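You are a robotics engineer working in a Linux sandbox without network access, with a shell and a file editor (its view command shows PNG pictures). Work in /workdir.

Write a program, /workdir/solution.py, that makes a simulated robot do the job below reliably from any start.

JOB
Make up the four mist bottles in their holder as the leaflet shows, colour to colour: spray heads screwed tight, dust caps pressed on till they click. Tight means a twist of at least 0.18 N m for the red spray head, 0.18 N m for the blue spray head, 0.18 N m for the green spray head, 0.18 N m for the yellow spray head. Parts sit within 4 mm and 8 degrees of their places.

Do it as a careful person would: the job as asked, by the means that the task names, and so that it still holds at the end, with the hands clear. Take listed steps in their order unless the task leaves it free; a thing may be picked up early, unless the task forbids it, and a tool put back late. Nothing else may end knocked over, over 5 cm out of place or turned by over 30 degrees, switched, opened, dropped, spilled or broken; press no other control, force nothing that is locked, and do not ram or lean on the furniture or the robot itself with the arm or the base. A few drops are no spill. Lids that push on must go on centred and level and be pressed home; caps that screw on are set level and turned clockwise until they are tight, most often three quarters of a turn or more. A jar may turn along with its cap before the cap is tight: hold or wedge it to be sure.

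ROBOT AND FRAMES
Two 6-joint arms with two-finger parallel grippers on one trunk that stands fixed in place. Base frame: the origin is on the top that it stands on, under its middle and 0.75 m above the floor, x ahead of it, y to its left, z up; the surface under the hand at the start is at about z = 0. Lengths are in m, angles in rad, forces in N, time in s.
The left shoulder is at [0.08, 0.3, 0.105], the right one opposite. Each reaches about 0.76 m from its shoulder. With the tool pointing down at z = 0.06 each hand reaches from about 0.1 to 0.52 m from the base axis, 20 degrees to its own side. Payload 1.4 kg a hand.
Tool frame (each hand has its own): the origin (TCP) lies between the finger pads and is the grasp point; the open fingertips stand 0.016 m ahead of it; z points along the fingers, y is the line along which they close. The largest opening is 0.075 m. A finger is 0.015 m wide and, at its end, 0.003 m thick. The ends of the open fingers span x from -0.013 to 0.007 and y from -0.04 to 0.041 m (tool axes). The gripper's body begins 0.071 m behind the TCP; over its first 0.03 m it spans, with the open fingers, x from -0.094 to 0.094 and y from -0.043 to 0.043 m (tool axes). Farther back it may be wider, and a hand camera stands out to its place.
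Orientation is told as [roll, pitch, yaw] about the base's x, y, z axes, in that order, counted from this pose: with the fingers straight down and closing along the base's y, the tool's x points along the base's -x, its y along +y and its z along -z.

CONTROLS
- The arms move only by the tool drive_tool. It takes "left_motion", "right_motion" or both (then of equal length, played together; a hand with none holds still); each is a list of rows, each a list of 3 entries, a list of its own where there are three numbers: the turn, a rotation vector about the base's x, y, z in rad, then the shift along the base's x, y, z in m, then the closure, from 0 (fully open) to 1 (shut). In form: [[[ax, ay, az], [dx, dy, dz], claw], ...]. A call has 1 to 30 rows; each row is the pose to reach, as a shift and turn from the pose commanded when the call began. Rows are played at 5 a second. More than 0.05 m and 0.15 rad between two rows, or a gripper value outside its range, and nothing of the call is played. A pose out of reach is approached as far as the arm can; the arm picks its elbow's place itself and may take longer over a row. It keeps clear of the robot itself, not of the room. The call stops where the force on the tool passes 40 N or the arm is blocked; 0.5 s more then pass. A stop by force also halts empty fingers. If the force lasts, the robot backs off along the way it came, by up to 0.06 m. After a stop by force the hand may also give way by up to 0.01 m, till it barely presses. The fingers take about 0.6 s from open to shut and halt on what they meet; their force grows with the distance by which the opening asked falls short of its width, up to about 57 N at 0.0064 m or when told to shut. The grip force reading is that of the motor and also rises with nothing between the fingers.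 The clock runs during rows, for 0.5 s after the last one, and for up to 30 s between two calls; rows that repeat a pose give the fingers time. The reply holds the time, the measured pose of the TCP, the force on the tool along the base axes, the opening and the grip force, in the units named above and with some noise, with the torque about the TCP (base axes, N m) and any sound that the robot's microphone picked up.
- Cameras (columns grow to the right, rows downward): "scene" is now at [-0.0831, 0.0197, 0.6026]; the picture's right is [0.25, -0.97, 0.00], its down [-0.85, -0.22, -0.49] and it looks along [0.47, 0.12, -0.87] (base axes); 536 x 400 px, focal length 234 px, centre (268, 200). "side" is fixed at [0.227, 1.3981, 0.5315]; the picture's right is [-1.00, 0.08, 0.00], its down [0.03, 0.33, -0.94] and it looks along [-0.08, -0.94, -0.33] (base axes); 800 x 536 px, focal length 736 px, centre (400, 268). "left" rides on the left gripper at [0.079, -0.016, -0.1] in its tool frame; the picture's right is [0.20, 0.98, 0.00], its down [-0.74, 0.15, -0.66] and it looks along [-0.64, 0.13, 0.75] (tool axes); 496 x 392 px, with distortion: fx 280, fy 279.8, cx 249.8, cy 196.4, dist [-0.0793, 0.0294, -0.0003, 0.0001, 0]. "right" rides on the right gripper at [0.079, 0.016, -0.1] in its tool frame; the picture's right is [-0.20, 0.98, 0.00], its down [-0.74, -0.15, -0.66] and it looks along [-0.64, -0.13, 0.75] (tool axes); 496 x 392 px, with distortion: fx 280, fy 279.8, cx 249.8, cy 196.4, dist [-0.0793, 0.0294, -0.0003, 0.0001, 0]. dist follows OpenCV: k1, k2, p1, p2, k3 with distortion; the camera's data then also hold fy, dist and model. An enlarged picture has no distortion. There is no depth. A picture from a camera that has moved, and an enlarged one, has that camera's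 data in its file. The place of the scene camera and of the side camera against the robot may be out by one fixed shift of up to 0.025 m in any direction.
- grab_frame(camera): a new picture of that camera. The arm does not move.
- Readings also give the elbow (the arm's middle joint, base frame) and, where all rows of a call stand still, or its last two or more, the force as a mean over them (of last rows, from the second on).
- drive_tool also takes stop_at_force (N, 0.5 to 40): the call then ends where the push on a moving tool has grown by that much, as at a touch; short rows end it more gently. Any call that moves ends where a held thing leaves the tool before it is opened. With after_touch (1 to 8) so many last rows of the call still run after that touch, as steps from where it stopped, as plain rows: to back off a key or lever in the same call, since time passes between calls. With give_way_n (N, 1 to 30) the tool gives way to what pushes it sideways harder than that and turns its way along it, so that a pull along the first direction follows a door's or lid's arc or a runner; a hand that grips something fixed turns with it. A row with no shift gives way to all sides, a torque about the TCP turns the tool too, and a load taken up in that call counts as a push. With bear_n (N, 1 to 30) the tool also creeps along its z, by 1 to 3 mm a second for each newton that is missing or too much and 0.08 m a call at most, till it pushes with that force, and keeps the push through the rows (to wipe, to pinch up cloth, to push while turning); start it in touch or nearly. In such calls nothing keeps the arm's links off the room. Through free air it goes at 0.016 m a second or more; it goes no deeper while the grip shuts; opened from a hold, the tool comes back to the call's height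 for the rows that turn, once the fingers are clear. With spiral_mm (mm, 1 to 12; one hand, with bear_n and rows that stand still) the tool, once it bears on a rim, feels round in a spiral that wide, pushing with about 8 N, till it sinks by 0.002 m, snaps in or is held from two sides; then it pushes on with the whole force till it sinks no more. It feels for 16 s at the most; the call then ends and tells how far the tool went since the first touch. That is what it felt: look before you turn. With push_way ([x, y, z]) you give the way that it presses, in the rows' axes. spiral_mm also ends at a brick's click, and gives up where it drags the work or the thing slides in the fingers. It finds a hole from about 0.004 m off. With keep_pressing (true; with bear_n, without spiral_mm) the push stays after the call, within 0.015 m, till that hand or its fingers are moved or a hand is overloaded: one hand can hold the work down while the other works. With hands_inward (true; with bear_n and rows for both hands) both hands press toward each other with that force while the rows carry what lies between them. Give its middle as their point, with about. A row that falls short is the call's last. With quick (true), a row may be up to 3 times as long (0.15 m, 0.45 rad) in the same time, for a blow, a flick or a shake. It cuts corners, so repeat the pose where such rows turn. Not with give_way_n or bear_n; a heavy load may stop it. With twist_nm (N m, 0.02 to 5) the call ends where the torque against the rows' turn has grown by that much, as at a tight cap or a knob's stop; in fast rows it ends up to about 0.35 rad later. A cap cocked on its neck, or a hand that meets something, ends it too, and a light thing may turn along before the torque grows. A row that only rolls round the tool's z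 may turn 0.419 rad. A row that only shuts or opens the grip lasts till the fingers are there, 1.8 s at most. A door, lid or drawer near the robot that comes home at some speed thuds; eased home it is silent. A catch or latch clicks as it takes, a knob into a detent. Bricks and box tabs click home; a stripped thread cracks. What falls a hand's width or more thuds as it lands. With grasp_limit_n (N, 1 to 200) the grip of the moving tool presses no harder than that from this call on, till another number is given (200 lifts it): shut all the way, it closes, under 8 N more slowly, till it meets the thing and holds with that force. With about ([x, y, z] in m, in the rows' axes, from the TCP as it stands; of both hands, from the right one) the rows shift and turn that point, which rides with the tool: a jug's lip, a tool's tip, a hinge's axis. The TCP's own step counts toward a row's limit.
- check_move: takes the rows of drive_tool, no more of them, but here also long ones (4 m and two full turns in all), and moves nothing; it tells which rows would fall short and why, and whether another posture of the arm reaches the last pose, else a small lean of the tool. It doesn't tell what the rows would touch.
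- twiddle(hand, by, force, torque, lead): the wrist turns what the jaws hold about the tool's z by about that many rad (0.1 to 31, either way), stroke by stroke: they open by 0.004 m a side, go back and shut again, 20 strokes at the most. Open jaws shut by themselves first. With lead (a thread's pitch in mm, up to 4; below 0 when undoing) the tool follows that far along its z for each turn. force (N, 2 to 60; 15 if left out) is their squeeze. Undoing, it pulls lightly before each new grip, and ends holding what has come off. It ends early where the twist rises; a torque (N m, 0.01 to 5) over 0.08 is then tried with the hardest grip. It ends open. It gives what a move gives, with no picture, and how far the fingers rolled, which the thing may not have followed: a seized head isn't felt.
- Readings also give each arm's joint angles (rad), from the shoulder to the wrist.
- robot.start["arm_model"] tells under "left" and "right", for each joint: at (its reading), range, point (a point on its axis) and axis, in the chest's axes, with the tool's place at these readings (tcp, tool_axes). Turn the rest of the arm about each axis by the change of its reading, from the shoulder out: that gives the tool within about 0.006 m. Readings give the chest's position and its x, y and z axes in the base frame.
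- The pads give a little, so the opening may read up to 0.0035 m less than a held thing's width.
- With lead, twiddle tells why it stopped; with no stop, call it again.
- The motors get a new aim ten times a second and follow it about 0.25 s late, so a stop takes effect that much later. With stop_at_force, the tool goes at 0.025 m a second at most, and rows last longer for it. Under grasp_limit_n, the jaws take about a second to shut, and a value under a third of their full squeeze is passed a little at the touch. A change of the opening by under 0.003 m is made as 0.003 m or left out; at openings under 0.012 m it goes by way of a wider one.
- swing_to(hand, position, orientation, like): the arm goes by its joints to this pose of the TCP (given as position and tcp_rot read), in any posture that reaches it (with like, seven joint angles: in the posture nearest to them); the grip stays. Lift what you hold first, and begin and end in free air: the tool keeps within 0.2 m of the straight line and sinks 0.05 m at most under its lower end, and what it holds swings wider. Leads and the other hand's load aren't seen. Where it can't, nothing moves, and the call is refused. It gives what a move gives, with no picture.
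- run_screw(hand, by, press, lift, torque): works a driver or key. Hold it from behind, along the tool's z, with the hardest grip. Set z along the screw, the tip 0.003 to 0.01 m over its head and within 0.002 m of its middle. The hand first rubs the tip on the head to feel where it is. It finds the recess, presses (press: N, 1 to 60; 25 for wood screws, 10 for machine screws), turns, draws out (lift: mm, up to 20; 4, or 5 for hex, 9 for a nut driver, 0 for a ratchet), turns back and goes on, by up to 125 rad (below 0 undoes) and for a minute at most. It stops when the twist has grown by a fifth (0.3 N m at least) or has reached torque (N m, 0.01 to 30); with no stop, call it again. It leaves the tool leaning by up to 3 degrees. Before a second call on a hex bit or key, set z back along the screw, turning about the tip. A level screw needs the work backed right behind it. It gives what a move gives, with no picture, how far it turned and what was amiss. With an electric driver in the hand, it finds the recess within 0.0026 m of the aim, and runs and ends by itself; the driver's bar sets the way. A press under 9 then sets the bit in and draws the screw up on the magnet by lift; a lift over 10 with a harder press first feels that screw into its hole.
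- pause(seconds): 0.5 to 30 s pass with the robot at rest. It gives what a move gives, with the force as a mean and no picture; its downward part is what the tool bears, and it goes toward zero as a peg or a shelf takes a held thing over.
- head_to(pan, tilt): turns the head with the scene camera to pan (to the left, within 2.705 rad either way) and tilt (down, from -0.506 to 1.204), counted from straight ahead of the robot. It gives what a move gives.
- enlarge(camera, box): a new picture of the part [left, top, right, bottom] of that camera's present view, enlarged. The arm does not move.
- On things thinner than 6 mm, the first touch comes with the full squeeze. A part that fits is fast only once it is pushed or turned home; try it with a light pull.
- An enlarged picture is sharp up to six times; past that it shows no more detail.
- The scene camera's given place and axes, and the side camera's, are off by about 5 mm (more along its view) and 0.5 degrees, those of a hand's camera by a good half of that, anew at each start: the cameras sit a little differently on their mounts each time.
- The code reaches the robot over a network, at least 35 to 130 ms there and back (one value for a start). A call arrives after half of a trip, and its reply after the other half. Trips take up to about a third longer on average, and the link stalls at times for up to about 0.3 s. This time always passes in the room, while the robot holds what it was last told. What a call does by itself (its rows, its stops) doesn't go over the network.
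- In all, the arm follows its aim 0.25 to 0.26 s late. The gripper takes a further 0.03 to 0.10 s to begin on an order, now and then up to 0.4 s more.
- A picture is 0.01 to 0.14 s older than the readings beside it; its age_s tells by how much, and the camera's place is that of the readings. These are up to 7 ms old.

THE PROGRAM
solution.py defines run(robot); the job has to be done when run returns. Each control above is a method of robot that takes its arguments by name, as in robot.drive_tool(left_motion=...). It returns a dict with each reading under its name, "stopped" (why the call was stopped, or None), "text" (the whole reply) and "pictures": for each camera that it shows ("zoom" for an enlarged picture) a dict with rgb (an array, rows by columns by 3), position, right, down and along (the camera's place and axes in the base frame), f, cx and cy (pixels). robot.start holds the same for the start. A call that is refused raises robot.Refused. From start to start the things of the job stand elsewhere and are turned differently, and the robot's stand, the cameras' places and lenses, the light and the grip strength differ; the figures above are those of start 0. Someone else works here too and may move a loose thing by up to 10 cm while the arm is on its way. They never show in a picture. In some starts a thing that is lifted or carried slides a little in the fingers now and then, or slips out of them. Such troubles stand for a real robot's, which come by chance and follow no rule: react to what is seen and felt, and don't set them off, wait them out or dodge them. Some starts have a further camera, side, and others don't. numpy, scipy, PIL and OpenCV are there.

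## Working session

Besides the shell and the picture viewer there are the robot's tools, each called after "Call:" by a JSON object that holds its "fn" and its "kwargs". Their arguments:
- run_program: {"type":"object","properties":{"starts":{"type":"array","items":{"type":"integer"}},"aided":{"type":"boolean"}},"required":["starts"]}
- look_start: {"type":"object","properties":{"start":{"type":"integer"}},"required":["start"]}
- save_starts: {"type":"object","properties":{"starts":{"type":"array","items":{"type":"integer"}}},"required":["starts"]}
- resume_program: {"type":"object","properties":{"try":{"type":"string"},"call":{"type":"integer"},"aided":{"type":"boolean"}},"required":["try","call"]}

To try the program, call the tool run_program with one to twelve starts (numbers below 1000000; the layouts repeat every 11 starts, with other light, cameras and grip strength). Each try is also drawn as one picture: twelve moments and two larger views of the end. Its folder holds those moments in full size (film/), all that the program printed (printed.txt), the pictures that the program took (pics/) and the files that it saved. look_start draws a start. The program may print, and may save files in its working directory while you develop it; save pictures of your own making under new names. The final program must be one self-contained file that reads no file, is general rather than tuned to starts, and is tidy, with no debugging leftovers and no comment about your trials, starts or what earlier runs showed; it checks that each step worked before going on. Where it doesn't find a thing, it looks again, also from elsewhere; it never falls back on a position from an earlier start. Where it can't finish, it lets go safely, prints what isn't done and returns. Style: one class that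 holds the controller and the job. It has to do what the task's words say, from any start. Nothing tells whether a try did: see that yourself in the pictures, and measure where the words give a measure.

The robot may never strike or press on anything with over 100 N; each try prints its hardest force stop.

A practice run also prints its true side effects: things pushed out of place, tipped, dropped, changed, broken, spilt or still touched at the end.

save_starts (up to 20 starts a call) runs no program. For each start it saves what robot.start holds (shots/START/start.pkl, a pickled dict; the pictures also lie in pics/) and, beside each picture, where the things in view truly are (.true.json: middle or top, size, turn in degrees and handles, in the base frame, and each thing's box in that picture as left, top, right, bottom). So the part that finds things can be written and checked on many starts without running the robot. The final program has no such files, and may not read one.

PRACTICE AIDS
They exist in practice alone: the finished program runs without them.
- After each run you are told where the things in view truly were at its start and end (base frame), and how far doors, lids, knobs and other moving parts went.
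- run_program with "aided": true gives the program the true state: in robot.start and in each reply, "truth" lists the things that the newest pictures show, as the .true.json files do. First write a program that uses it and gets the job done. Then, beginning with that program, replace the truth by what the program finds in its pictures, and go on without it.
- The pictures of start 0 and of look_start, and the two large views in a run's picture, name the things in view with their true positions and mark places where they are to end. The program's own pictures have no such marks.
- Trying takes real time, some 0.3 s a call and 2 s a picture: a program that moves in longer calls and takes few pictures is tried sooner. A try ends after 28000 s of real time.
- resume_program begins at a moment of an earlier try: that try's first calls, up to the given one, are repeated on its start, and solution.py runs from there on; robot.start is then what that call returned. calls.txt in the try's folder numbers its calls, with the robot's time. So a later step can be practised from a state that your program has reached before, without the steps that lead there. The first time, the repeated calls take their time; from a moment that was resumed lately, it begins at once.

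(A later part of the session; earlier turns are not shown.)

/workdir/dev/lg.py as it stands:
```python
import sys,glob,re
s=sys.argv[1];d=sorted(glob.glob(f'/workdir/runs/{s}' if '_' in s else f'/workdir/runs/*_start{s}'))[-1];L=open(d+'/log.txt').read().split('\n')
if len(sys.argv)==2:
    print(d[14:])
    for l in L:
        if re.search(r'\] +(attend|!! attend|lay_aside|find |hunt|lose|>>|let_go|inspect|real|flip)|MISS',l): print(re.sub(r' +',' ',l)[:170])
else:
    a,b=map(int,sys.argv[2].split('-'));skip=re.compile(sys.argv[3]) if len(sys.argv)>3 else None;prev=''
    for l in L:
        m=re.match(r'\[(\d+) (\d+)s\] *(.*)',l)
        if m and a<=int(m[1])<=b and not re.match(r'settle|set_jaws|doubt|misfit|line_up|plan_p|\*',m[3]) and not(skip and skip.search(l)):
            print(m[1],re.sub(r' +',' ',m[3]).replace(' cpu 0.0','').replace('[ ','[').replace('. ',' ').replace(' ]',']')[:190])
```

```bash
cd /workdir/src; sed -n 76,92p b2_plan.py; sed -n 44,170p e_plan.py
```

```text
                  widths=(0.0233, 0.0233), force=20),
            endwise(0.03, 0.009), askew(0.015, 0.009, (-55, -25, 25, 55), 0.048, (0.0233, 0.038))],
}
SEATS = {"bottle": pose(0.005 * Z), "tube": pose(0.019 * Z), "head": pose(0.129 * Z), "cap": pose(0.02 * Z)}
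HEAD_HOME, CAP_HOME = 0.12, 0.0187    # heights on the bottle and on the head when screwed and pressed home


def spun(frames):
    """Frames of round parts turned about their axes in steps, the first with its y level."""
    level = frames @ turn(2, np.arctan2(frames[..., 2, 1], frames[..., 2, 0]))
    return level[..., None, :, :] @ SPINS


def obstacles(bodies):
    """The solids of some bodies as arrays, each solid about its own middle."""
    pieces = [(piece, frame) for _, form, frame in bodies for piece in form.solids]
    return Record(inverse=inverse(np.array([frame @ pose(piece.middle) for piece, frame in pieces])),
    def standoff(self, arm, tool, thing):
        """The step from a grip to a pose clear of the thing: back along the tool where there is room, else up."""
        way = thing.way
        behind = tool @ pose(np.outer((-0.5, -1), way.back * Z))
        if self.ease(arm, behind, way.opening, self.world(arm, thing), 0.003).min() > 0.2:
            return -way.back * tool[:3, 2]
        return min(way.lift, 0.06) * Z

    def grip_merits(self, thing, frames, way, most=(1.0, 1.0)):
        """Merits by frame, arm, spin and grip, which are no higher than `most` gives by arm and grip."""
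        tools = spun(np.array(frames))[:, :, None] @ way.grips
        return np.stack([self.rate(arm, tools, way, self.world(arm, thing), limit)
                         for arm, limit in zip(self.arms, most)], axis=1)

    def free_rests(self, thing, arms):
        """Batches of rest poses on clear table, the handiest for these arms first."""
        spots = np.array(list(itertools.product(np.arange(0.1, 0.55, 0.04), np.arange(-0.64, 0.65, 0.04), [0.03])))
        spots = spots[(spots[:, :2] @ self.desk[:, :2].T + self.desk[:, 2]).max(1) < 0]
        world = obstacles([body for body in self.bodies(parked=True) if body[0] is not thing])
        room = distances(carry(world.inverse, spots), world.sizes[:, None]).min(0)
        tall = distances(carry(world.inverse, spots + 0.1 * Z), world.sizes[:, None]).min(0)
        awkward = sum(abs(np.linalg.norm((spots - arm.base[:3, 3])[:, :2], axis=1) - 0.3) for arm in arms)
        awkward += self.random.uniform(0, 0.1, len(spots)) - room.clip(0, 0.07) - 3 * tall.clip(0, 0.14)
        spots = spots[np.argsort(awkward)][room[np.argsort(awkward)] > thing.form.radius + 0.025 - 3 * thing.daring]
        rests = [SPINS[:1] @ rest if is_upright(rest) else SPINS[::2] @ rest
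                 for rest in RESTS[thing.kind][:2 if thing.kind == "bottle" else 1]]
        for first in range(0, min(len(spots), 36), 3):
            yield (pose(spots[first:first + 3] * (1, 1, 0))[:, None] @ np.vstack(rests)).reshape(-1, 4, 4)

    def plan_relay(self, thing, way, first, last):
        """A rest on the table between a first and a last grip, whose merits are given by arm and grip."""
        best = Record(merit=0, frame=None, merits=0 * first)
        arms = [self.arms[merits.max(1).argmax()] for merits in (first, last)]
        for tried, rests in enumerate(self.free_rests(thing, arms)):
            downs = self.grip_merits(thing, rests, way, first * (first > best.merit)).max(2)
            rests, downs = (each[downs.max((1, 2)) > best.merit] for each in (rests, downs))
            if len(rests):
                down = downs.max((1, 2))
                up = self.grip_merits(thing, rests, STYLES[thing.kind], last * (last > best.merit)).max((1, 2, 3))
                index = np.argmax(np.minimum(down, up) + 0.1 * (down + up))
                if min(down[index], up[index]) > best.merit:
                    best = Record(merit=min(down[index], up[index]), frame=rests[index], merits=downs[index])
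            if best.merit > min(first.max(), last.max(), 0.7) * (0.85 - 0.07 * tried):
                break
        return best

    def plan_pick(self, thing, goal):
        """The arm, the style and the tool's pose on the thing, for the goal or for a relay.

        For a thing that stays hemmed in, the margins of safety are given up step by step.
        """
        usual, frame, plans = STYLES[thing.kind], self.frame(thing), []
        there = self.grip_merits(thing, [goal], usual)[0].max(1)
        for rank, way in enumerate([usual] + SPARE_STYLES[thing.kind]):
            here = self.grip_merits(thing, [frame], way)[0]
            if way is usual:
                plans.append((np.minimum(here.max(1), there).max(), way, here, there))
            worth = min(here.max(), there.max(), 0.7) * 0.4 / (1 + 0.3 * rank)
            if worth > max(plan[0] for plan in plans) * 1.2:
                relay = self.plan_relay(thing, way, here.max(1), there)
                plans.append((min(worth, relay.merit * 0.5), way, here, relay.merits))
        merit, way, here, onward = max(plans, key=lambda plan: plan[0])
        if merit < 0.03 and thing.tries and thing.daring < 0.008:
            thing.daring += 0.003
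            return self.plan_pick(thing, goal)
        if merit <= 0:
            raise RuntimeError(f"no grip takes the {thing.name} to its place")
        both = np.minimum(here, onward[:, None])
        score = np.sqrt(both) + 0.2 * (here + onward[:, None]) - way.dislike
        score += self.random.uniform(0, min(0.12 * thing.tries, 0.4), score.shape)
        arm, spin, grip = np.unravel_index(np.where(both > 0, score, -1).argmax(), score.shape)
        return self.arms[arm], way, inverse(frame) @ spun(frame)[spin] @ way.grips[grip]

    def plan_place(self, arm, goal):
        """The best turn about its axis in which the held thing can be put at a goal, and its merit."""
        frames = spun(goal)
        merits = self.rate(arm, frames @ inverse(arm.held.local), arm.held.way, self.world(arm))
        steady = merits + 0.1 * (np.roll(merits, 1) + np.roll(merits, -1)) * (merits > 0)
        index = np.argmax(steady * self.random.uniform(1 - min(0.15 * arm.held.tries, 0.5), 1, len(merits)))
        return inverse(goal) @ frames[index], merits[index]

    def plan_rest(self, arm, goal=None):
        """A rest on the table for the held thing, if possible one from which it can go on to a goal."""
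        thing, usual = arm.held, STYLES[arm.held.kind]
        way = Record(**{**vars(thing.way), "grips": inverse(thing.local)[None]})
        last = np.ones((2, len(usual.grips))) if goal is None else self.grip_merits(thing, [goal], usual)[0].max(1)
        return self.plan_relay(thing, way, np.array([[float(each is arm)] for each in self.arms]), last)

    def share_out_tubes(self):
        """Gives each bottle one of the loose tubes, so that one hand can take each the whole way."""
        stacks = [stack for stack in self.stacks if stack[1].known and stack[1].parent in (self.rack, None)]
        tubes, way = [stack[1] for stack in stacks], STYLES["tube"]
        here, there = ([self.grip_merits(tube, [where(tube)], way)[0].max(1) for tube in tubes]
                       for where in (self.frame, self.goal))
        for stack, index in zip(stacks, max(itertools.permutations(range(len(tubes))), key=lambda order: sum(
                math.log(0.02 + np.minimum(here[index], goal).max()) for index, goal in zip(order, there)))):
            stack[1], tubes[index].support = tubes[index], stack[0]

    def plan_press(self, cap):
        """The arm, and the tool's pose from the cap's origin, to press it with the shut fingertips."""
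        way = STYLES["press"]
        merits = self.grip_merits(cap, [pose(self.frame(cap)[:3, 3])], way)[0]
        if merits.max() <= 0:
            raise RuntimeError(f"no hand can press the {cap.name}")
        score = np.sqrt(merits) - 3 * way.dislike + self.random.uniform(0, 0.1 * cap.tries, merits.shape)
        arm, spin, grip = np.unravel_index(np.where(merits > 0, score, -1).argmax(), score.shape)
        return self.arms[arm], SPINS[spin] @ way.grips[grip]

    def plan_strokes(self, head):
        """The arm, the grip and the clockwise run of angles in which a head can be turned far and pressed firmly."""
        way, plans = STYLES["screw"], []
        frames = [pose(self.frame(head.parent)[:3, 3] + height * Z) for height in (HEAD_HOME, head.local[2, 3])]
        for arm, merits in zip(self.arms, self.grip_merits(head, frames, way).min(0)):
            for grip, column, dislike in zip(way.grips, merits.T, way.dislike):
                run = longest_run(column > 0.1)[:23]
                if len(run) > 2:
                    angles = np.unwrap(run * math.tau / len(SPINS))[::-1]
                    tools = frames[0] @ turn(2, angles[:10]) @ grip
                    give = abs(self.pushing(arm, tools, HARD_PUSH) - solve_joints(arm.base, tools)).max()
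                    plans.append((math.log(len(run) - 1) - 6 * (dislike + max(give - 0.13, 0)), arm, grip, angles))
        if not plans:
            raise RuntimeError(f"no hand can turn the {head.name}")
        return max(plans, key=lambda plan: plan[0] + self.random.uniform(0, 0.1 * head.tries))[1:]

    def viewpoint(self, arm, target, ranges, owners, used, along, margin):
        """A posture, unlike the used ones, in which the hand's camera sees a point, best from along an axis."""
        slants = turn(1, np.array([0.15, 0.5, 0.85, 1.2]))
```

```bash
cd /workdir/runs; for d in 047_start* 054_*; do echo -n "$d $(tail -1 $d/calls.txt); "; done; echo; cd ../dev; for r in 044_start76 045_start87 047_start98; do echo == $r; grep -E "^\[[0-9]+ [0-9]+s\] +(attend|screw|stroke|recover|!!|EXC|Runtime)" ../runs/$r/log.txt | grep -i -E "red|EXC|recover" | cut -c1-150 | head -40; done
```

```text
047_start100 1648 2336.4 s enlarge; 047_start101 1533 2363.1 s enlarge; 047_start102 1529 2274.9 s enlarge; 047_start103 1860 2605.3 s enlarge; 047_start104 1335 2037.5 s enlarge; 047_start105 1668 2385.7 s enlarge; 047_start106 1392 2143.6 s enlarge; 047_start96 1490 2209.6 s enlarge; 047_start97 1526 2212.5 s enlarge; 047_start98 2170 2889.0 s enlarge; 047_start99 1600 2238.7 s enlarge; 054_start118 1504 2145.7 s enlarge; 054_start119 1502 2148.6 s enlarge; 054_start120 2304 3235.2 s enlarge; 054_start121 1544 2193.9 s enlarge; 054_start122 1781 2520.5 s enlarge; 
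== 044_start76
[58 96s]  attend red mist bottle
[425 533s]  attend red spray head
[504 629s]   screw red spray head
[508 635s]    stroke right red spray head [-8.1  0.  13.3] . False
[524 657s]    stroke right red spray head [-8.1  0.  13.3] . .
[537 675s]    stroke right red spray head [-8.1  0.  13.3] . .
[551 693s]    stroke right red spray head [-8.1  0.  13.3] . .
[566 713s]    stroke right red spray head [-8.1  0.  13.3] . .
[586 739s]    stroke right red spray head [-8.1  0.  13.3] . .
[604 761s]    stroke right red spray head [-8.1  0.  13.3] . .
[619 781s]    stroke right red spray head [-8.1  0.  13.3] . .
[639 805s]    stroke right red spray head [-8.1  0.  13.3] . .
[655 825s]    stroke right red spray head [-8.1  0.  13.3] . .
[667 842s]    stroke right red spray head [-8.1  0.  13.3] . .
[692 870s]    stroke right red spray head [-8.1  0.  13.3] . .
[703 886s]    stroke right red spray head [-8.1  0.  13.3] . .
[712 901s]    stroke right red spray head [-8.1  0.  13.3] . .
[726 920s]    stroke right red spray head [-8.1  0.  13.3] . .
[738 938s]    stroke right red spray head [-8.1  0.  13.3] . .
[761 965s]    stroke right red spray head [-8.1  0.  13.3] . .
[773 983s]    stroke right red spray head [-8.1  0.  13.3] . .
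[788 1003s]    stroke right red spray head [-8.1  0.  13.3] . .
[802 1021s]    stroke right red spray head [-8.1  0.  13.3] . .
[814 1035s]    stroke right red spray head [-8.1  0.  13.3] . True
[832 1055s]    stroke right red spray head [-8.1  0.  13.3] . True
[844 1069s]    stroke right red spray head [-8.1  0.  13.3] . True
[854 1081s]    stroke right red spray head [-8.1  0.  13.3] . True
[872 1101s]    stroke right red spray head [-8.1  0.  13.3] . True
[895 1125s]    stroke right red spray head [-8.1  0.  13.3] . True
[908 1140s]    stroke right red spray head [-8.1  0.  13.3] . True
[931 1164s]    stroke right red spray head [-8.1  0.  13.3] . True
[941 1177s]    stroke right red spray head [-8.1  0.  13.3] . True
[954 1192s]    stroke right red spray head [-8.1  0.  13.3] . True
[977 1216s]    stroke right red spray head [-8.1  0.  13.3] . True
[995 1234s]    stroke right red spray head [-8.1  0.  13.3] . True
[1008 1249s]    stroke right red spray head [-8.1  0.  13.3] . True
[1026 1269s]    stroke right red spray head [-8.1  0.  13.3] . True
[1048 1292s]    stroke right red spray head [-8.1  0.  13.3] . True
[1061 1307s]    stroke right red spray head [-8.1  0.  13.3] . True
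[1084 1331s]    stroke right red spray head [-8.1  0.  13.3] . True
== 045_start87
[61 101s]  attend red mist bottle
[417 514s]  attend red spray head
[491 607s]   screw red spray head
[495 613s]    stroke right red spray head [-8.1  0.  13.3] . 10
[510 635s]    stroke right red spray head [-8.1  0.  13.3] . 10
[530 660s]    stroke right red spray head [-8.1  0.  13.3] . 10
[550 685s]    stroke right red spray head [-8.1  0.  13.3] . 10
[565 705s]    stroke right red spray head [-8.1  0.  13.3] . 10
[580 725s]    stroke right red spray head [-8.1  0.  13.3] . 10
[593 744s]    stroke right red spray head [-8.1  0.  13.3] . 10
[608 765s]    stroke right red spray head [-8.1  0.  13.3] . 10
[622 784s]    stroke right red spray head [-8.1  0.  13.3] . 10
[637 805s]    stroke right red spray head [-8.1  0.  13.3] . 10
[652 826s]    stroke right red spray head [-8.1  0.  13.3] . 10
[664 844s]    stroke right red spray head [-8.1  0.  13.3] . 10
[679 864s]    stroke right red spray head [-8.1  0.  13.3] . 10
[690 881s]    stroke right red spray head [-8.1  0.  13.3] . 10
[705 902s]    stroke right red spray head [-8.1  0.  13.3] . 10
[720 924s]    stroke right red spray head [-8.1  0.  13.3] . 10
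[730 939s]    stroke right red spray head [-8.1  0.  13.3] . 10
[746 960s]    stroke right red spray head [-8.1  0.  13.3] . 10
[766 985s]    stroke right red spray head [-8.1  0.  13.3] . 10
[777 1000s]    stroke right red spray head [-8.1  0.  13.3] . 25
[791 1016s]    stroke right red spray head [-8.1  0.  13.3] . 21.75
[810 1036s]    stroke right red spray head [-8.1  0.  13.3] . 18.92
[830 1057s]    stroke right red spray head [-8.1  0.  13.3] . 17
[838 1066s]    stroke right red spray head [-8.1  0.  13.3] . 17
[856 1086s]    stroke right red spray head [-8.1  0.  13.3] . 17
[874 1105s]    stroke right red spray head [-8.1  0.  13.3] . 17
[888 1121s]    stroke right red spray head [-8.1  0.  13.3] . 17
[893 1125s]  recover
[1598 2199s]  attend red spray head
[1598 2199s]   screw red spray head
[1602 2203s]    stroke left red spray head [-6.1  0.  16.5] [6.63, 6.46, 6.28, 6.11, 5.93] 10
[1614 2221s]    stroke left red spray head [-6.1  0.  16.5] [6.63, 6.46, 6.28, 6.11, 5.93] 10
[1627 2238s]    stroke left red spray head [-6.1  0.  16.5] [6.63, 6.46, 6.28, 6.11, 5.93] 25
[1640 2254s]    stroke left red spray head [-6.1  0.  16.5] [6.63, 6.46, 6.28, 6.11, 5.93] 25
[1648 2264s]    stroke left red spray head [-6.1  0.  16.5] [6.63, 6.46, 6.28, 6.11, 5.93] 25
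[1659 2278s]    stroke left red spray head [-6.1  0.  16.5] [6.63, 6.46, 6.28, 6.11, 5.93] 10
[1673 2296s]    stroke left red spray head [-6.1  0.  16.5] [6.63, 6.46, 6.28, 6.11, 5.93] 25
== 047_start98
[56 97s]  attend red mist bottle
[416 512s]  attend red spray head
[502 618s]   screw red spray head
[506 624s]    stroke right red spray head [-8.1  0.  13.3] . 10
[520 644s]    stroke right red spray head [-8.1  0.  13.3] . 10
[535 664s]    stroke right red spray head [-8.1  0.  13.3] . 10
[550 684s]    stroke right red spray head [-8.1  0.  13.3] . 10
[560 700s]    stroke right red spray head [-8.1  0.  13.3] . 10
[573 718s]    stroke right red spray head [-8.1  0.  13.3] . 10
[585 736s]    stroke right red spray head [-8.1  0.  13.3] . 10
[597 753s]    stroke right red spray head [-8.1  0.  13.3] . 10
[612 774s]    stroke right red spray head [-8.1  0.  13.3] . 10
[632 799s]    stroke right red spray head [-8.1  0.  13.3] . 10
[642 814s]    stroke right red spray head [-8.1  0.  13.3] . 10
[654 832s]    stroke right red spray head [-8.1  0.  13.3] . 10
[679 860s]    stroke right red spray head [-8.1  0.  13.3] . 10
[693 880s]    stroke right red spray head [-8.1  0.  13.3] . 10
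[718 909s]    stroke right red spray head [-8.1  0.  13.3] . 10
[742 937s]    stroke right red spray head [-8.1  0.  13.3] . 10
[757 957s]    stroke right red spray head [-8.1  0.  13.3] . 10
[781 985s]    stroke right red spray head [-8.1  0.  13.3] . 10
[801 1010s]    stroke right red spray head [-8.1  0.  13.3] . 10
[821 1036s]    stroke right red spray head [-8.1  0.  13.3] . 25
[839 1055s]    stroke right red spray head [-8.1  0.  13.3] . 22.5
[850 1068s]    stroke right red spray head [-8.1  0.  13.3] . 20.25
[863 1083s]    stroke right red spray head [-8.1  0.  13.3] . 18.23
[874 1095s]    stroke right red spray head [-8.1  0.  13.3] . 16.4
[892 1114s]    !! screw RuntimeError('the red spray head does not get tight')
[892 1114s]   !! attend RuntimeError('the red spray head does not get tight')
[892 1114s]  recover
[1685 2291s]  attend red spray head
[1685 2291s]   screw red spray head
[1689 2296s]    stroke left red spray head [-6.1  0.  16.5] [6.46, 6.28, 6.11, 5.93] 10
[1700 2311s]    stroke left red spray head [-6.1  0.  16.5] [6.46, 6.28, 6.11, 5.93] 10
[1711 2325s]    stroke left red spray head [-6.1  0.  16.5] [6.46, 6.28, 6.11, 5.93] 25
[1724 2340s]    stroke left red spray head [-6.1  0.  16.5] [6.46, 6.28, 6.11, 5.93] 25
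[1733 2351s]    stroke left red spray head [-6.1  0.  16.5] [6.46, 6.28, 6.11, 5.93] 25
[1744 2364s]    stroke left red spray head [-6.1  0.  16.5] [6.46, 6.28, 6.11, 5.93] 25
[1758 2380s]    stroke left red spray head [-6.1  0.  16.5] [6.46, 6.28, 6.11, 5.93] 25
[1773 2396s]    stroke left red spray head [-6.1  0.  16.5] [6.46, 6.28, 6.11, 5.93] 25
```

```bash
cd /workdir/runs/054_start120; python - <<'EOF'
import json,glob,re,numpy as np
calls=[l.split() for l in open('calls.txt')]
fs=sorted(glob.glob('pics/*.json'))
print(len(fs), fs[10], open(fs[10]).read()[:700])
EOF
awk '{print $4}' calls.txt | sort | uniq -c; grep -n pause calls.txt | head -40
```

```text
389 pics/015_zoom.json {"position": [-0.0706, -0.0001, 0.6123], "right": [-0.0011, -1.0, 0.0], "down": [-0.8121, 0.0009, -0.5835], "along": [0.5835, -0.0006, -0.8121], "f": 213.8, "cx": 268.0, "cy": 200.0, "age_s": 0.103}
   1903 drive_tool
    385 enlarge
      9 head_to
      7 pause
146:146 215.2 s pause
520:520 681.7 s pause
937:937 1259.0 s pause
1929:1929 2737.9 s pause
2037:2037 2858.7 s pause
2121:2121 2957.4 s pause
2123:2123 2960.7 s pause
```

```bash
cd /workdir/dev; python lg.py 047_start98 815-895 'look|see|shoot|face|settle|watch|line_up|set_jaws' | cut -c1-220 | head -70; sed -n 25,192p ../src/z_log.py | grep -n -E "stroke|follow|drive" | head -20
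```

```text
815 left [-0.1 -0.2 3.9] [0.1 0.1 -0.1] F [-0.3, 0.2, 1.4]
816 gap 0.0297 20.8
819 TQ [0.02, 0.01, 0.02] F [-0.1, -3.5, -1.5] z 121.1 [(-154.0, 0, 0.073), (129.0, 0, 0.148)]
820 gap 0.0455 0.1
821 -> None 1.047 cpu 0.5
821 stroke right red spray head [-8.1 0 13.3]  25
825 left [-0 0.7 -3.5] [-0.2 0.1 -0.1] F [-0.9, -2.8, -0.1]
830 left [-1.6 -1.2 -1.2] [-0.4 0.3 0] F [-4.1, -7.7, -2.7]
835 left [0.4 -0.5 0.1] [0.2 0.1 -0] F [-0.7, -1.6, -0.6]
836 gap 0.0286 58.2
837 >> stopped in row 14 (right hand): the arm was blocked; the commanded pose is now the measured one
837 TQ [0.03, -0.05, 0.04] F [-0.5, -0.5, 1.5] z 120.7 [(-168.0, 0, 0.073), (68.0, 0, 0.148)]
838 gap 0.0458 0.1
839 -> stopped in row 14 (right hand): the arm was blocked; the com 0 cpu 0.5
839 stroke right red spray head [-8.1 0 13.3]  22.5
841 left [0.1 0 0.7] [0.1 0 -0] F [0.1, 1.5, 0.8]
846 left [-0.3 -0.1 -2.7] [-0.1 0.2 -0] F [-0.4, -1.8, -0.6]
847 gap 0.0286 58.7
848 >> stopped in row 13 (right hand): the arm was blocked; the commanded pose is now the measured one
848 TQ [0.14, 0.05, 0.0] F [-0.5, -0.9, -0.4] z 120.8 [(-168.0, 0, 0.073), (69.0, 0, 0.148)]
849 gap 0.0458 0.0
850 -> stopped in row 13 (right hand): the arm was blocked; the com 0 cpu 0.3
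850 stroke right red spray head [-8.1 0 13.3]  20.25
854 left [-1.4 -0.1 0.5] [-0.1 -0.2 0.2] F [-3.5, -7.1, -2.9]
859 left [-0.3 0.9 0.7] [-0.2 0.1 0.1] F [3.5, 8.2, 2.6]
860 gap 0.0286 58.0
861 >> stopped in row 11 (right hand): the arm was blocked (hand on something outside); the commanded pose is now the measured one
861 TQ [0.06, 0.04, -0.02] F [-1.0, -0.9, -0.4] z 120.8 [(-168.0, 0, 0.073), (69.0, 0, 0.148)]
862 gap 0.0455 0.0
863 -> stopped in row 11 (right hand): the arm was blocked (hand on 0 cpu 0.3
863 stroke right red spray head [-8.1 0 13.3]  18.23
867 left [0.7 -0.1 -1.4] [-0.1 -0.2 -0.2] F [0.0, -0.6, -0.5]
870 left [0.1 0.1 -0.5] [0.1 0.1 0.1] F [-0.8, -1.1, -0.9]
871 gap 0.0286 58.1
872 >> stopped in row 10 (right hand): the arm was blocked (hand on something outside); the commanded pose is now the measured one
872 TQ [0.09, -0.01, 0.0] F [-0.6, -1.2, 0.8] z 120.8 [(-167.0, 0, 0.073), (70.0, 0, 0.148)]
873 gap 0.0458 0.1
874 -> stopped in row 10 (right hand): the arm was blocked (hand on 0 cpu 0.3
874 stroke right red spray head [-8.1 0 13.3]  16.4
878 left [-0.3 -0.4 0.3] [0 0.1 0.2] F [-1.4, -0.6, -0.2]
883 left [-0.2 1.1 1.2] [0.4 -0.1 0.1] F [-2.4, -3.0, -1.3]
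888 left [0 0 4.3] [0.2 -0.1 0.1] F [0.2, 1.4, 0.3]
889 gap 0.0286 57.7
890 >> stopped in row 10 (right hand): the arm was blocked (hand on something outside); the commanded pose is now the measured one
890 TQ [0.27, 0.04, -0.04] F [-0.5, 0.2, -1.2] z 120.8 [(-168.0, 0, 0.073), (70.0, 0, 0.148)]
891 gap 0.0458 0.0
892 -> stopped in row 10 (right hand): the arm was blocked (hand on 0 cpu 0.5
892 !! screw RuntimeError('the red spray head does not get tight')
892 !! attend RuntimeError('the red spray head does not get tight')
892 recover
894 left [-0.8 1.4 2.3] [0.4 0.5 0.4] F [1.6, 2.0, 0.3]
894 attend blue spray head
894 -> 0.4715 -0.1438 1.847
894 pick_up blue spray head
894 -> left ? [-5.8 1 14.7] cpu 0.4
895 gap 0.0495 0.1
895 route right [0.0, -0.9, 2.0, -0.2, 0.0, 0.0] 2 legs cpu 0.1
104:    if fr.f_code.co_name == 'stroke' and gap: LOGSTROKE(self, arm, fr.f_locals['head'])
112:_wrap('plan_strokes', lambda s, r, dt, *a: say('  ->', r[0].name, f'lean {math.degrees(math.acos(-r[1][2, 2])):.0f} arc {len(r[2]) * 10 - 10} cpu {dt:.1f}'))
113:for _n in 'plan_pick plan_place plan_press doubt stroke misfit'.split(): _wrap(_n, _result)
146:        if k == 'drive_tool':
149:                with open('drive.pkl', 'ab') as f: pickle.dump((getattr(s.r, '_n', 0), kw, keep(getattr(_L, 'last', {})), keep(r)), f)
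```

```bash
cd /workdir/dev; python lg.py 047_start98 1685-1830 'look|see|shoot|face|settle|watch|line_up|set_jaws|left \[|gap 0.04' | cut -c1-200 | head -60;  python lg.py 045_start87 1598-1760 'look|see|shoot|face|settle|watch|line_up|set_jaws|left \[|gap 0.04' | cut -c1-200 | head -60
```

```text
1685 attend red spray head
1685 -> 0.0005259 -0.008508 0.02186
1685 screw red spray head
1685 plan_strokes red spray head
1685 -> left lean 25 arc 30 cpu 0.2
1689 stroke left red spray head [-6.1 0 16.5] [6.46, 6.28, 6.11, 5.93] 10
1695 gap 0.0295 21.0
1698 TQ [0.06, 0.0, -0.01] F [-0.3, -0.6, -0.2] z 120.9 [(-170.0, 0, 0.073), (68.0, 0, 0.148)]
1700 -> None 0.5236 cpu 0.4
1700 stroke left red spray head [-6.1 0 16.5] [6.46, 6.28, 6.11, 5.93] 10
1706 gap 0.029 22.5
1709 TQ [-0.03, 0.0, 0.01] F [-0.3, -1.6, -0.7] z 120.5 [(-172.0, 0, 0.073), (38.0, 0, 0.148)]
1711 -> None 0.5236 cpu 0.5
1711 stroke left red spray head [-6.1 0 16.5] [6.46, 6.28, 6.11, 5.93] 25
1719 gap 0.0284 58.0
1721 >> left hand out of reach, approached as far as the arm can: row 3 (row 3: the arm would meet the robot's body; short by 0.0 m and 0.07 rad)
1722 TQ [-0.02, 0.01, 0.0] F [-0.1, -0.1, 0.6] z 120.4 [(173.0, 0, 0.073), (9.0, 0, 0.147)]
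1724 -> None 0.1745 cpu 1.0
1724 stroke left red spray head [-6.1 0 16.5] [6.46, 6.28, 6.11, 5.93] 25
1728 gap 0.0288 57.7
1730 >> left hand out of reach, approached as far as the arm can: row 3 (row 3: the arm would meet the robot's body; short by 0.001 m and 0.07 rad)
1731 TQ [-0.02, -0.03, -0.01] F [0.7, -0.8, -0.8] z 120.4 [(169.0, 0, 0.073), (2.0, 0, 0.147)]
1733 -> None 0.1745 cpu 0.4
1733 stroke left red spray head [-6.1 0 16.5] [6.46, 6.28, 6.11, 5.93] 25
1739 gap 0.029 58.2
1741 >> left hand out of reach, approached as far as the arm can: row 3 (row 3: the arm would meet the robot's body; short by 0.0 m and 0.07 rad)
1742 TQ [-0.01, 0.03, 0.01] F [-0.5, -0.8, -0.3] z 120.5 [(168.0, 0, 0.073), (-4.0, 0, 0.147)]
1744 -> None 0.1745 cpu 0.5
1744 stroke left red spray head [-6.1 0 16.5] [6.46, 6.28, 6.11, 5.93] 25
1753 gap 0.0293 58.2
1755 >> left hand out of reach, approached as far as the arm can: row 3 (row 3: the arm would meet the robot's body; short by 0.001 m and 0.087 rad)
1756 TQ [0.01, 0.03, -0.02] F [1.0, -0.4, 0.4] z 120.5 [(166.0, 0, 0.073), (-11.0, 0, 0.147)]
1758 -> None 0.1745 cpu 0.6
1758 stroke left red spray head [-6.1 0 16.5] [6.46, 6.28, 6.11, 5.93] 25
1768 gap 0.0288 58.1
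1770 >> left hand out of reach, approached as far as the arm can: row 3 (row 3: the arm would meet the robot's body; short by 0.001 m and 0.07 rad)
1771 TQ [0.06, 0.13, 0.06] F [0.6, -1.6, 3.8] z 120.5 [(165.0, 0, 0.073), (-17.0, 0, 0.147)]
1773 -> None 0.1745 cpu 0.5
1773 stroke left red spray head [-6.1 0 16.5] [6.46, 6.28, 6.11, 5.93] 25
1779 gap 0.0284 57.8
1781 >> left hand out of reach, approached as far as the arm can: row 3 (row 3: the arm would meet the robot's body; short by 0.001 m and 0.052 rad)
1782 TQ [-0.07, 0.09, -0.06] F [0.3, 1.9, 0.0] z 120.5 [(164.0, 0, 0.073), (-23.0, 0, 0.147)]
1784 -> None 0.1745 cpu 0.6
1784 stroke left red spray head [-6.1 0 16.5] [6.46, 6.28, 6.11, 5.93] 25
1790 gap 0.0286 57.9
1792 >> left hand out of reach, approached as far as the arm can: row 3 (row 3: the arm would meet the robot's body; short by 0.001 m and 0.052 rad)
1793 TQ [0.04, 0.07, 0.0] F [-0.5, 0.1, 0.8] z 120.5 [(164.0, 0, 0.073), (-30.0, 0, 0.147)]
1795 -> None 0.1745 cpu 0.6
1795 stroke left red spray head [-6.1 0 16.5] [6.46, 6.28, 6.11, 5.93] 25
1804 gap 0.029 58.1
1806 >> left hand out of reach, approached as far as the arm can: row 3 (row 3: the arm would meet the robot's body; short by 0.001 m and 0.07 rad)
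1807 TQ [0.01, -0.03, 0.04] F [0.1, 0.1, -0.8] z 120.5 [(163.0, 0, 0.073), (-37.0, 0, 0.147)]
1809 -> None 0.1745 cpu 0.6
1809 stroke left red spray head [-6.1 0 16.5] [6.46, 6.28, 6.11, 5.93] 25
1815 gap 0.0293 58.0
1817 >> left hand out of reach, approached as far as the arm can: row 3 (row 3: the arm would meet the robot's body; short by 0.001 m and 0.07 rad)
1818 TQ [0.04, 0.02, -0.04] F [1.1, 0.8, 1.6] z 120.4 [(162.0, 0, 0.073), (-44.0, 0, 0.147)]
1820 -> None 0.1745 cpu 0.5
1820 stroke left red spray head [-6.1 0 16.5] [6.46, 6.28, 6.11, 5.93] 25
1826 gap 0.029 58.0
1598 attend red spray head
1598 -> 0.0002903 -0.008 0.01251
1598 screw red spray head
1598 plan_strokes red spray head
1598 -> left lean 25 arc 40 cpu 0.1
1602 stroke left red spray head [-6.1 0 16.5] [6.63, 6.46, 6.28, 6.11, 5.93] 10
1609 gap 0.0297 22.3
1612 TQ [-0.04, -0.02, 0.04] F [-0.7, -1.2, -1.1] z 121.1 [(-167.0, 0, 0.073), (143.0, 0, 0.148)]
1614 -> None 0.6981 cpu 0.4
1614 stroke left red spray head [-6.1 0 16.5] [6.63, 6.46, 6.28, 6.11, 5.93] 10
1622 gap 0.0294 22.7
1625 TQ [-0.05, 0.0, 0.01] F [-0.3, 0.1, -1.8] z 120.7 [(-171.0, 0, 0.073), (103.0, 0, 0.148)]
1627 -> None 0.6981 cpu 0.3
1627 stroke left red spray head [-6.1 0 16.5] [6.63, 6.46, 6.28, 6.11, 5.93] 25
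1635 gap 0.0287 57.7
1637 >> left hand out of reach, approached as far as the arm can: row 5 (row 5: the arm would meet the robot's body; short by 0.0 m and 0.07 rad)
1638 TQ [-0.02, -0.04, 0.0] F [0.2, 0.5, -0.7] z 120.4 [(-178.0, 0, 0.073), (62.0, 0, 0.147)]
1640 -> None 0.1745 cpu 0.3
1640 stroke left red spray head [-6.1 0 16.5] [6.63, 6.46, 6.28, 6.11, 5.93] 25
1643 gap 0.0287 58.3
1645 >> left hand out of reach, approached as far as the arm can: row 5 (row 5: the arm would meet the robot's body; short by 0.0 m and 0.07 rad)
1646 TQ [-0.01, -0.06, 0.02] F [0.1, -1.0, 0.1] z 120.4 [(-180.0, 0, 0.073), (49.0, 0, 0.147)]
1648 -> None 0.1745 cpu 0.4
1648 stroke left red spray head [-6.1 0 16.5] [6.63, 6.46, 6.28, 6.11, 5.93] 25
1654 gap 0.029 57.5
1656 >> left hand out of reach, approached as far as the arm can: row 5 (row 5: the arm would meet the robot's body; short by 0.0 m and 0.07 rad)
1657 TQ [-0.05, 0.05, 0.09] F [0.7, -0.8, 1.2] z 120.6 [(180.0, 0, 0.073), (36.0, 0, 0.147)]
1659 -> None 0.1745 cpu 0.4
1659 stroke left red spray head [-6.1 0 16.5] [6.63, 6.46, 6.28, 6.11, 5.93] 10
1668 gap 0.029 22.0
1671 TQ [-0.05, 0.08, -0.02] F [-0.8, 0.8, 1.9] z 120.7 [(178.0, 0, 0.073), (24.0, 0, 0.147)]
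1673 -> None 0.6981 cpu 0.3
1673 stroke left red spray head [-6.1 0 16.5] [6.63, 6.46, 6.28, 6.11, 5.93] 25
1680 gap 0.0284 58.0
1682 >> left hand out of reach, approached as far as the arm can: row 5 (row 5: the arm would meet the robot's body; short by 0.0 m and 0.07 rad)
1682 >> stopped in row 5 (left hand): the torque grew by the amount asked; the commanded pose is now the measured one
1682 TQ [0.01, 0.0, 0.0] F [-0.8, -0.8, 2.5] z 120.8 [(168.0, 0, 0.073), (-16.0, 0, 0.147)]
1684 -> stopped in row 5 (left hand): the torque grew by the amount 0.1745 cpu 0.3
1684 stroke left red spray head [-6.1 0 16.5] [6.63, 6.46, 6.28, 6.11, 5.93] 25
1692 gap 0.029 58.0
1694 >> stopped in row 4 (left hand): the torque grew by the amount asked; the commanded pose is now the measured one
1694 TQ [0.01, -0.07, 0.02] F [-0.1, -0.8, -0.1] z 121.0 [(157.0, 0, 0.073), (-27.0, 0, 0.147)]
1696 -> stopped in row 4 (left hand): the torque grew by the amount 0.1745 cpu 0.3
1697 attend red dust cap
1697 -> 0.2651 -0.1482 1.542
1697 pick_up red dust cap
1697 make_out_ends red dust cap 2
1697 plan_relay red dust cap ?  .
1697 -> 0.11 [172.5 27 11.6] cpu 0.2
1697 plan_relay red dust cap ? [[0.59, 0.77], [0.7, 0.76]] .
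1697 -> 0.77 [137.4 25.2 11.6] cpu 0.7
1697 -> left ? [-9 0 15.] cpu 1.2
1711 gap 0.0304 11.3
1713 deliver red dust cap
1713 plan_relay red dust cap ? [[1.0], [0.0]] .
1713 -> 0.32 [168.5 150.4 11.6] cpu 1.0
1713 -> [0 0 0.] 0.3201
1721 release left None [168.5 150.1 11.6] [0.0, 0.0, 0.0, 0.01, 0.01, 0.06]
1724 -> 0.1513 -0.1484 1.549
1724 pick_up red dust cap
```

```bash
cd /workdir/dev; cat > t40.py <<'EOF'
import glob,re,collections
for d in sorted(glob.glob('/workdir/runs/04[4579]_start*'),key=lambda d:(int(d.split('start')[1])%11,d)):
    try: L=open(d+'/log.txt').read().split('\n')
    except: continue
    out=[];cur=None;ins=False
    for l in L:
        b=l.split(']',1)[-1].strip()
        if b.startswith('screw '): cur=[b.split()[1][0]];out.append(cur)
        elif cur is not None and re.match(r'-> (left|right) lean',b): m=b.split();cur.append(f'{m[1][0].upper()}{m[3]}/{m[5]}:')
        elif b.startswith('stroke '):
            p=b.split()[-1]; hard=p not in('10','False'); ins=True; ev='h' if hard else ''
        elif ins and b.startswith('>>'):
            ev+= 'T' if 'torque grew' in b else 'B' if 'blocked' in b else 'F' if 'force' in b else 'R' if 'out of reach' in b else '?'
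        elif ins and (b.startswith('-> None') or b.startswith('-> stopped') or b.startswith('-> True') or b.startswith('-> False') or b.startswith('!! stroke')):
            ins=False; cur.append((ev[1:] or 'h') if ev[:1]=='h' else ev.lower() or '.')
    print(int(d.split('start')[1])%11,d.split('start')[1],' | '.join(re.sub(r'\.{3,}',lambda m:f'({len(m.group())})',''.join(c)) for c in out))
EOF
python t40.py
```

```text
0 77 rL25/120:.hhhhhhhhhTT | bL20/110:.hhhhhhhhhhTT | gL20/110:.hhhhhhhhhhFTFT | yL25/110:.hhhhhhhhhhTT
0 88 rL25/120:(10)TT | bL20/110:(10)hTT | gL30/130:(8)tTT | yL25/110:(10)hTT
0 99 rL15/100:(11)FTT | bL20/110:(10)hTT | gL20/110:(10)hTT | yL20/90:(13)TT
0 110 rL20/100:(11)FTT | bL20/110:(10)hTT | gL20/110:(10)hTT | yL20/90:(13)TT
1 78 rL50/120:.hhhhhhhTRhRRBRRRRTT | bR20/110:.hhhhhhhhhhTT | gR25/130:.hhhhhhhhTT
1 89 rL50/120:(10)RRTT | bR20/110:(10)hTFT | gR25/130:(9)TT | yR25/120:(10)TT
1 100 rR20/60:(19)FFThT | bR20/110:(10)hTT | gR15/120:(10)TT | yR20/110:(10)hTT
1 111 rR20/60:(19)FFThT | bR20/110:(10)ThhT | gR15/120:(10)TT
2 79 rR20/120:.hhhhhhhhTTT | bR20/110:.hhhhhhhhhhTT | gR15/100:.hhhhhhhhhhhTT | yR25/120:.hhhhhhhhhTT
2 90 rR20/120:(10)TT | bR20/110:(10)hTT | gR15/100:(11)hTT | yR25/120:(10)TT
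2 101 rR20/120:(10)TT | bR15/110:(10)hTT | gR15/100:(10)hhTT | yR20/110:(10)hTFT
2 112 rR20/110:(10)hTT | bR20/100:(11)hTT | gR20/90:(12)hTT | yR20/110:(10)TTT
3 80 rL25/110:.hhhhhhhhhhTT | bL30/120:.hhhhhhhhhTT | gL15/110:.hhhhhhhhhhTT | yL25/120:.hhhhhhhhhTT
3 91 rL25/110:(10)hTT | bL15/100:(11)hTTT | gL25/120:(10)TT | yL30/130:(9)TT
3 102 rL20/100:(11)hTT | bL15/100:(10)hhTTT | gL15/110:(10)TTT | yL20/110:(10)hTT
3 113 rL20/100:(11)hTT | gL15/110:(10)hTT | yL20/110:(10)hTT
4 81 rL20/100:.hhhhhhhhhhFFFFFFFFFFFFFFFFF | bL20/110:.hhhhhhhhhhTT | gR30/130:.hhhhhhhhTT | yR15/120:.hhhhhhhhhTT | rL20/120:hTTT
4 92 rL20/100:(11)hFTT | gR30/130:(9)TT | yR15/120:(10)TT | bL20/100:(11)hTFT
4 103 rL20/90:(13)TT | bL20/100:(11)FFFhTTT | gR20/100:(11)hTT | yR20/130:(9)TT
4 114 rL20/100:(11)hTT | gR20/110:(10)hTT | yR20/120:(10)TFT | bL20/100:(11)hTT
5 82 rL20/130:.hhhhhhhhTT | bL20/140:.hhhhhhhTT | gL15/130:.hhhhhhhhTT | yL15/130:.hhhhhhhhTT
5 93 rL20/130:(9)TT | bL20/140:(8)hTT | gL15/130:(9)TT | yL10/120:(10)TT
5 104 rL20/130:(9)TT | bL20/140:(8)TT | gL15/130:(9)TT | yL15/130:(9)TT
5 115 rL20/130:(9)TT | bL20/140:(8)hTT | gL15/130:(9)TT | yL20/130:(9)TT
6 83 rR30/120:.hhhhhhhhhTT | bR35/120:.hhhhhhhhThTT | gL25/110:.hhhhhhhhhhTT | yL30/120:.hhhhhhhhhTT
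6 94 rR30/120:(10)TT | bR35/120:(10)TT | gL25/110:(10)hTT | yL30/120:(10)TT
6 105 rR20/90:(13)TT | bR25/100:(11)hTT | gL20/90:(13)TT | yL20/100:(11)hTT
6 116 rR20/100:(11)hTT | bR25/100:(11)hTT | yL20/100:(11)hTT
7 84 rL20/130:.hhhhhhhhTT | bL15/110:.hhhhhhhhhhTT | gL15/110:.hhhhhhhhhhTT | yL15/120:.hhhhhhhhhTT
7 95 rL25/130:(9)TT | bL15/110:(10)hTT | gL20/120:(10)TT | yL15/120:(10)TT
7 106 rL20/130:(9)TT | bL15/110:(9)hhTT | gL15/110:(10)hTT | yL15/120:(10)TT
7 117 rL20/120:(10)TT | bL15/110:(10)hTT | gL15/110:(10)hTT | yL15/120:(10)TT
8 74 rL30/130:.hhhhhhhhTT | bR25/130:.hhhhhhhhTT | gR20/120:.hhhhhhhhhTT | yR20/110:.hhhhhhhhhhTT
8 85 rL30/130:(9)TT | bR25/130:(8)tTT | gR20/120:(10)TT | yR20/110:(10)hTT
8 96 rL20/110:(10)FTT | bR20/120:(9)hTT | gR20/120:(10)TT | yR20/110:(10)hTT
8 107 rL20/110:(10)TTT | bR20/120:(9)hTT | gR20/120:(10)TT | yR20/110:(10)hTT
9 75 rL25/140:.hhhhhhhhTT | bL20/130:.hhhhhhhhTT | gL15/120:.hhhhhhhhhTT | yL20/120:. | yL20/120:. | yL15/110:.hhhhhhhhhhTTT
9 86 rL25/140:(8)hTT | bL15/120:(10)TT | gL20/120:(10)TT | yL20/120:(10)h | yL10/120:TT
9 97 rL15/120:(10)TT | bL15/120:(10)TFT | gL20/120:(10)TT | yL20/120:(5) | yL15/120:(6)tTT
9 108 rL15/120:(10)TT | bL15/120:(10)TT | gL20/120:(10)TT | yL15/110:(10)hTT
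10 76 rR50/60:.hhhhhhhhhhhhhhhhhhBBBBBBBBBBBBBBBBBBBB | bL25/90:.hhhhhhhhhhhhTT | gL25/110:.hhhhhhhhhTTT | yL25/110:.hhhhhhhhhhTT | rL25/30:RRRRRRRRRRhRTRRRT
10 87 rR50/60:(18)tBBBBBBBh | bL20/80:(14)FhTT | gL20/110:(10)hTT | yL25/110:(10)hTT | rL25/40:..RRR.RTT
10 98 rR50/60:(19)BBBBB | bL20/80:(14)FFhhTT | gL20/100:(11)ThT | yL20/100:(11)hTT | rL25/30:..RRRRRRRRRRRRTRRT
10 109 bL20/80:(14)FFhhTTT | gL20/100:(11)hTT | yL20/90:(13)TT
```

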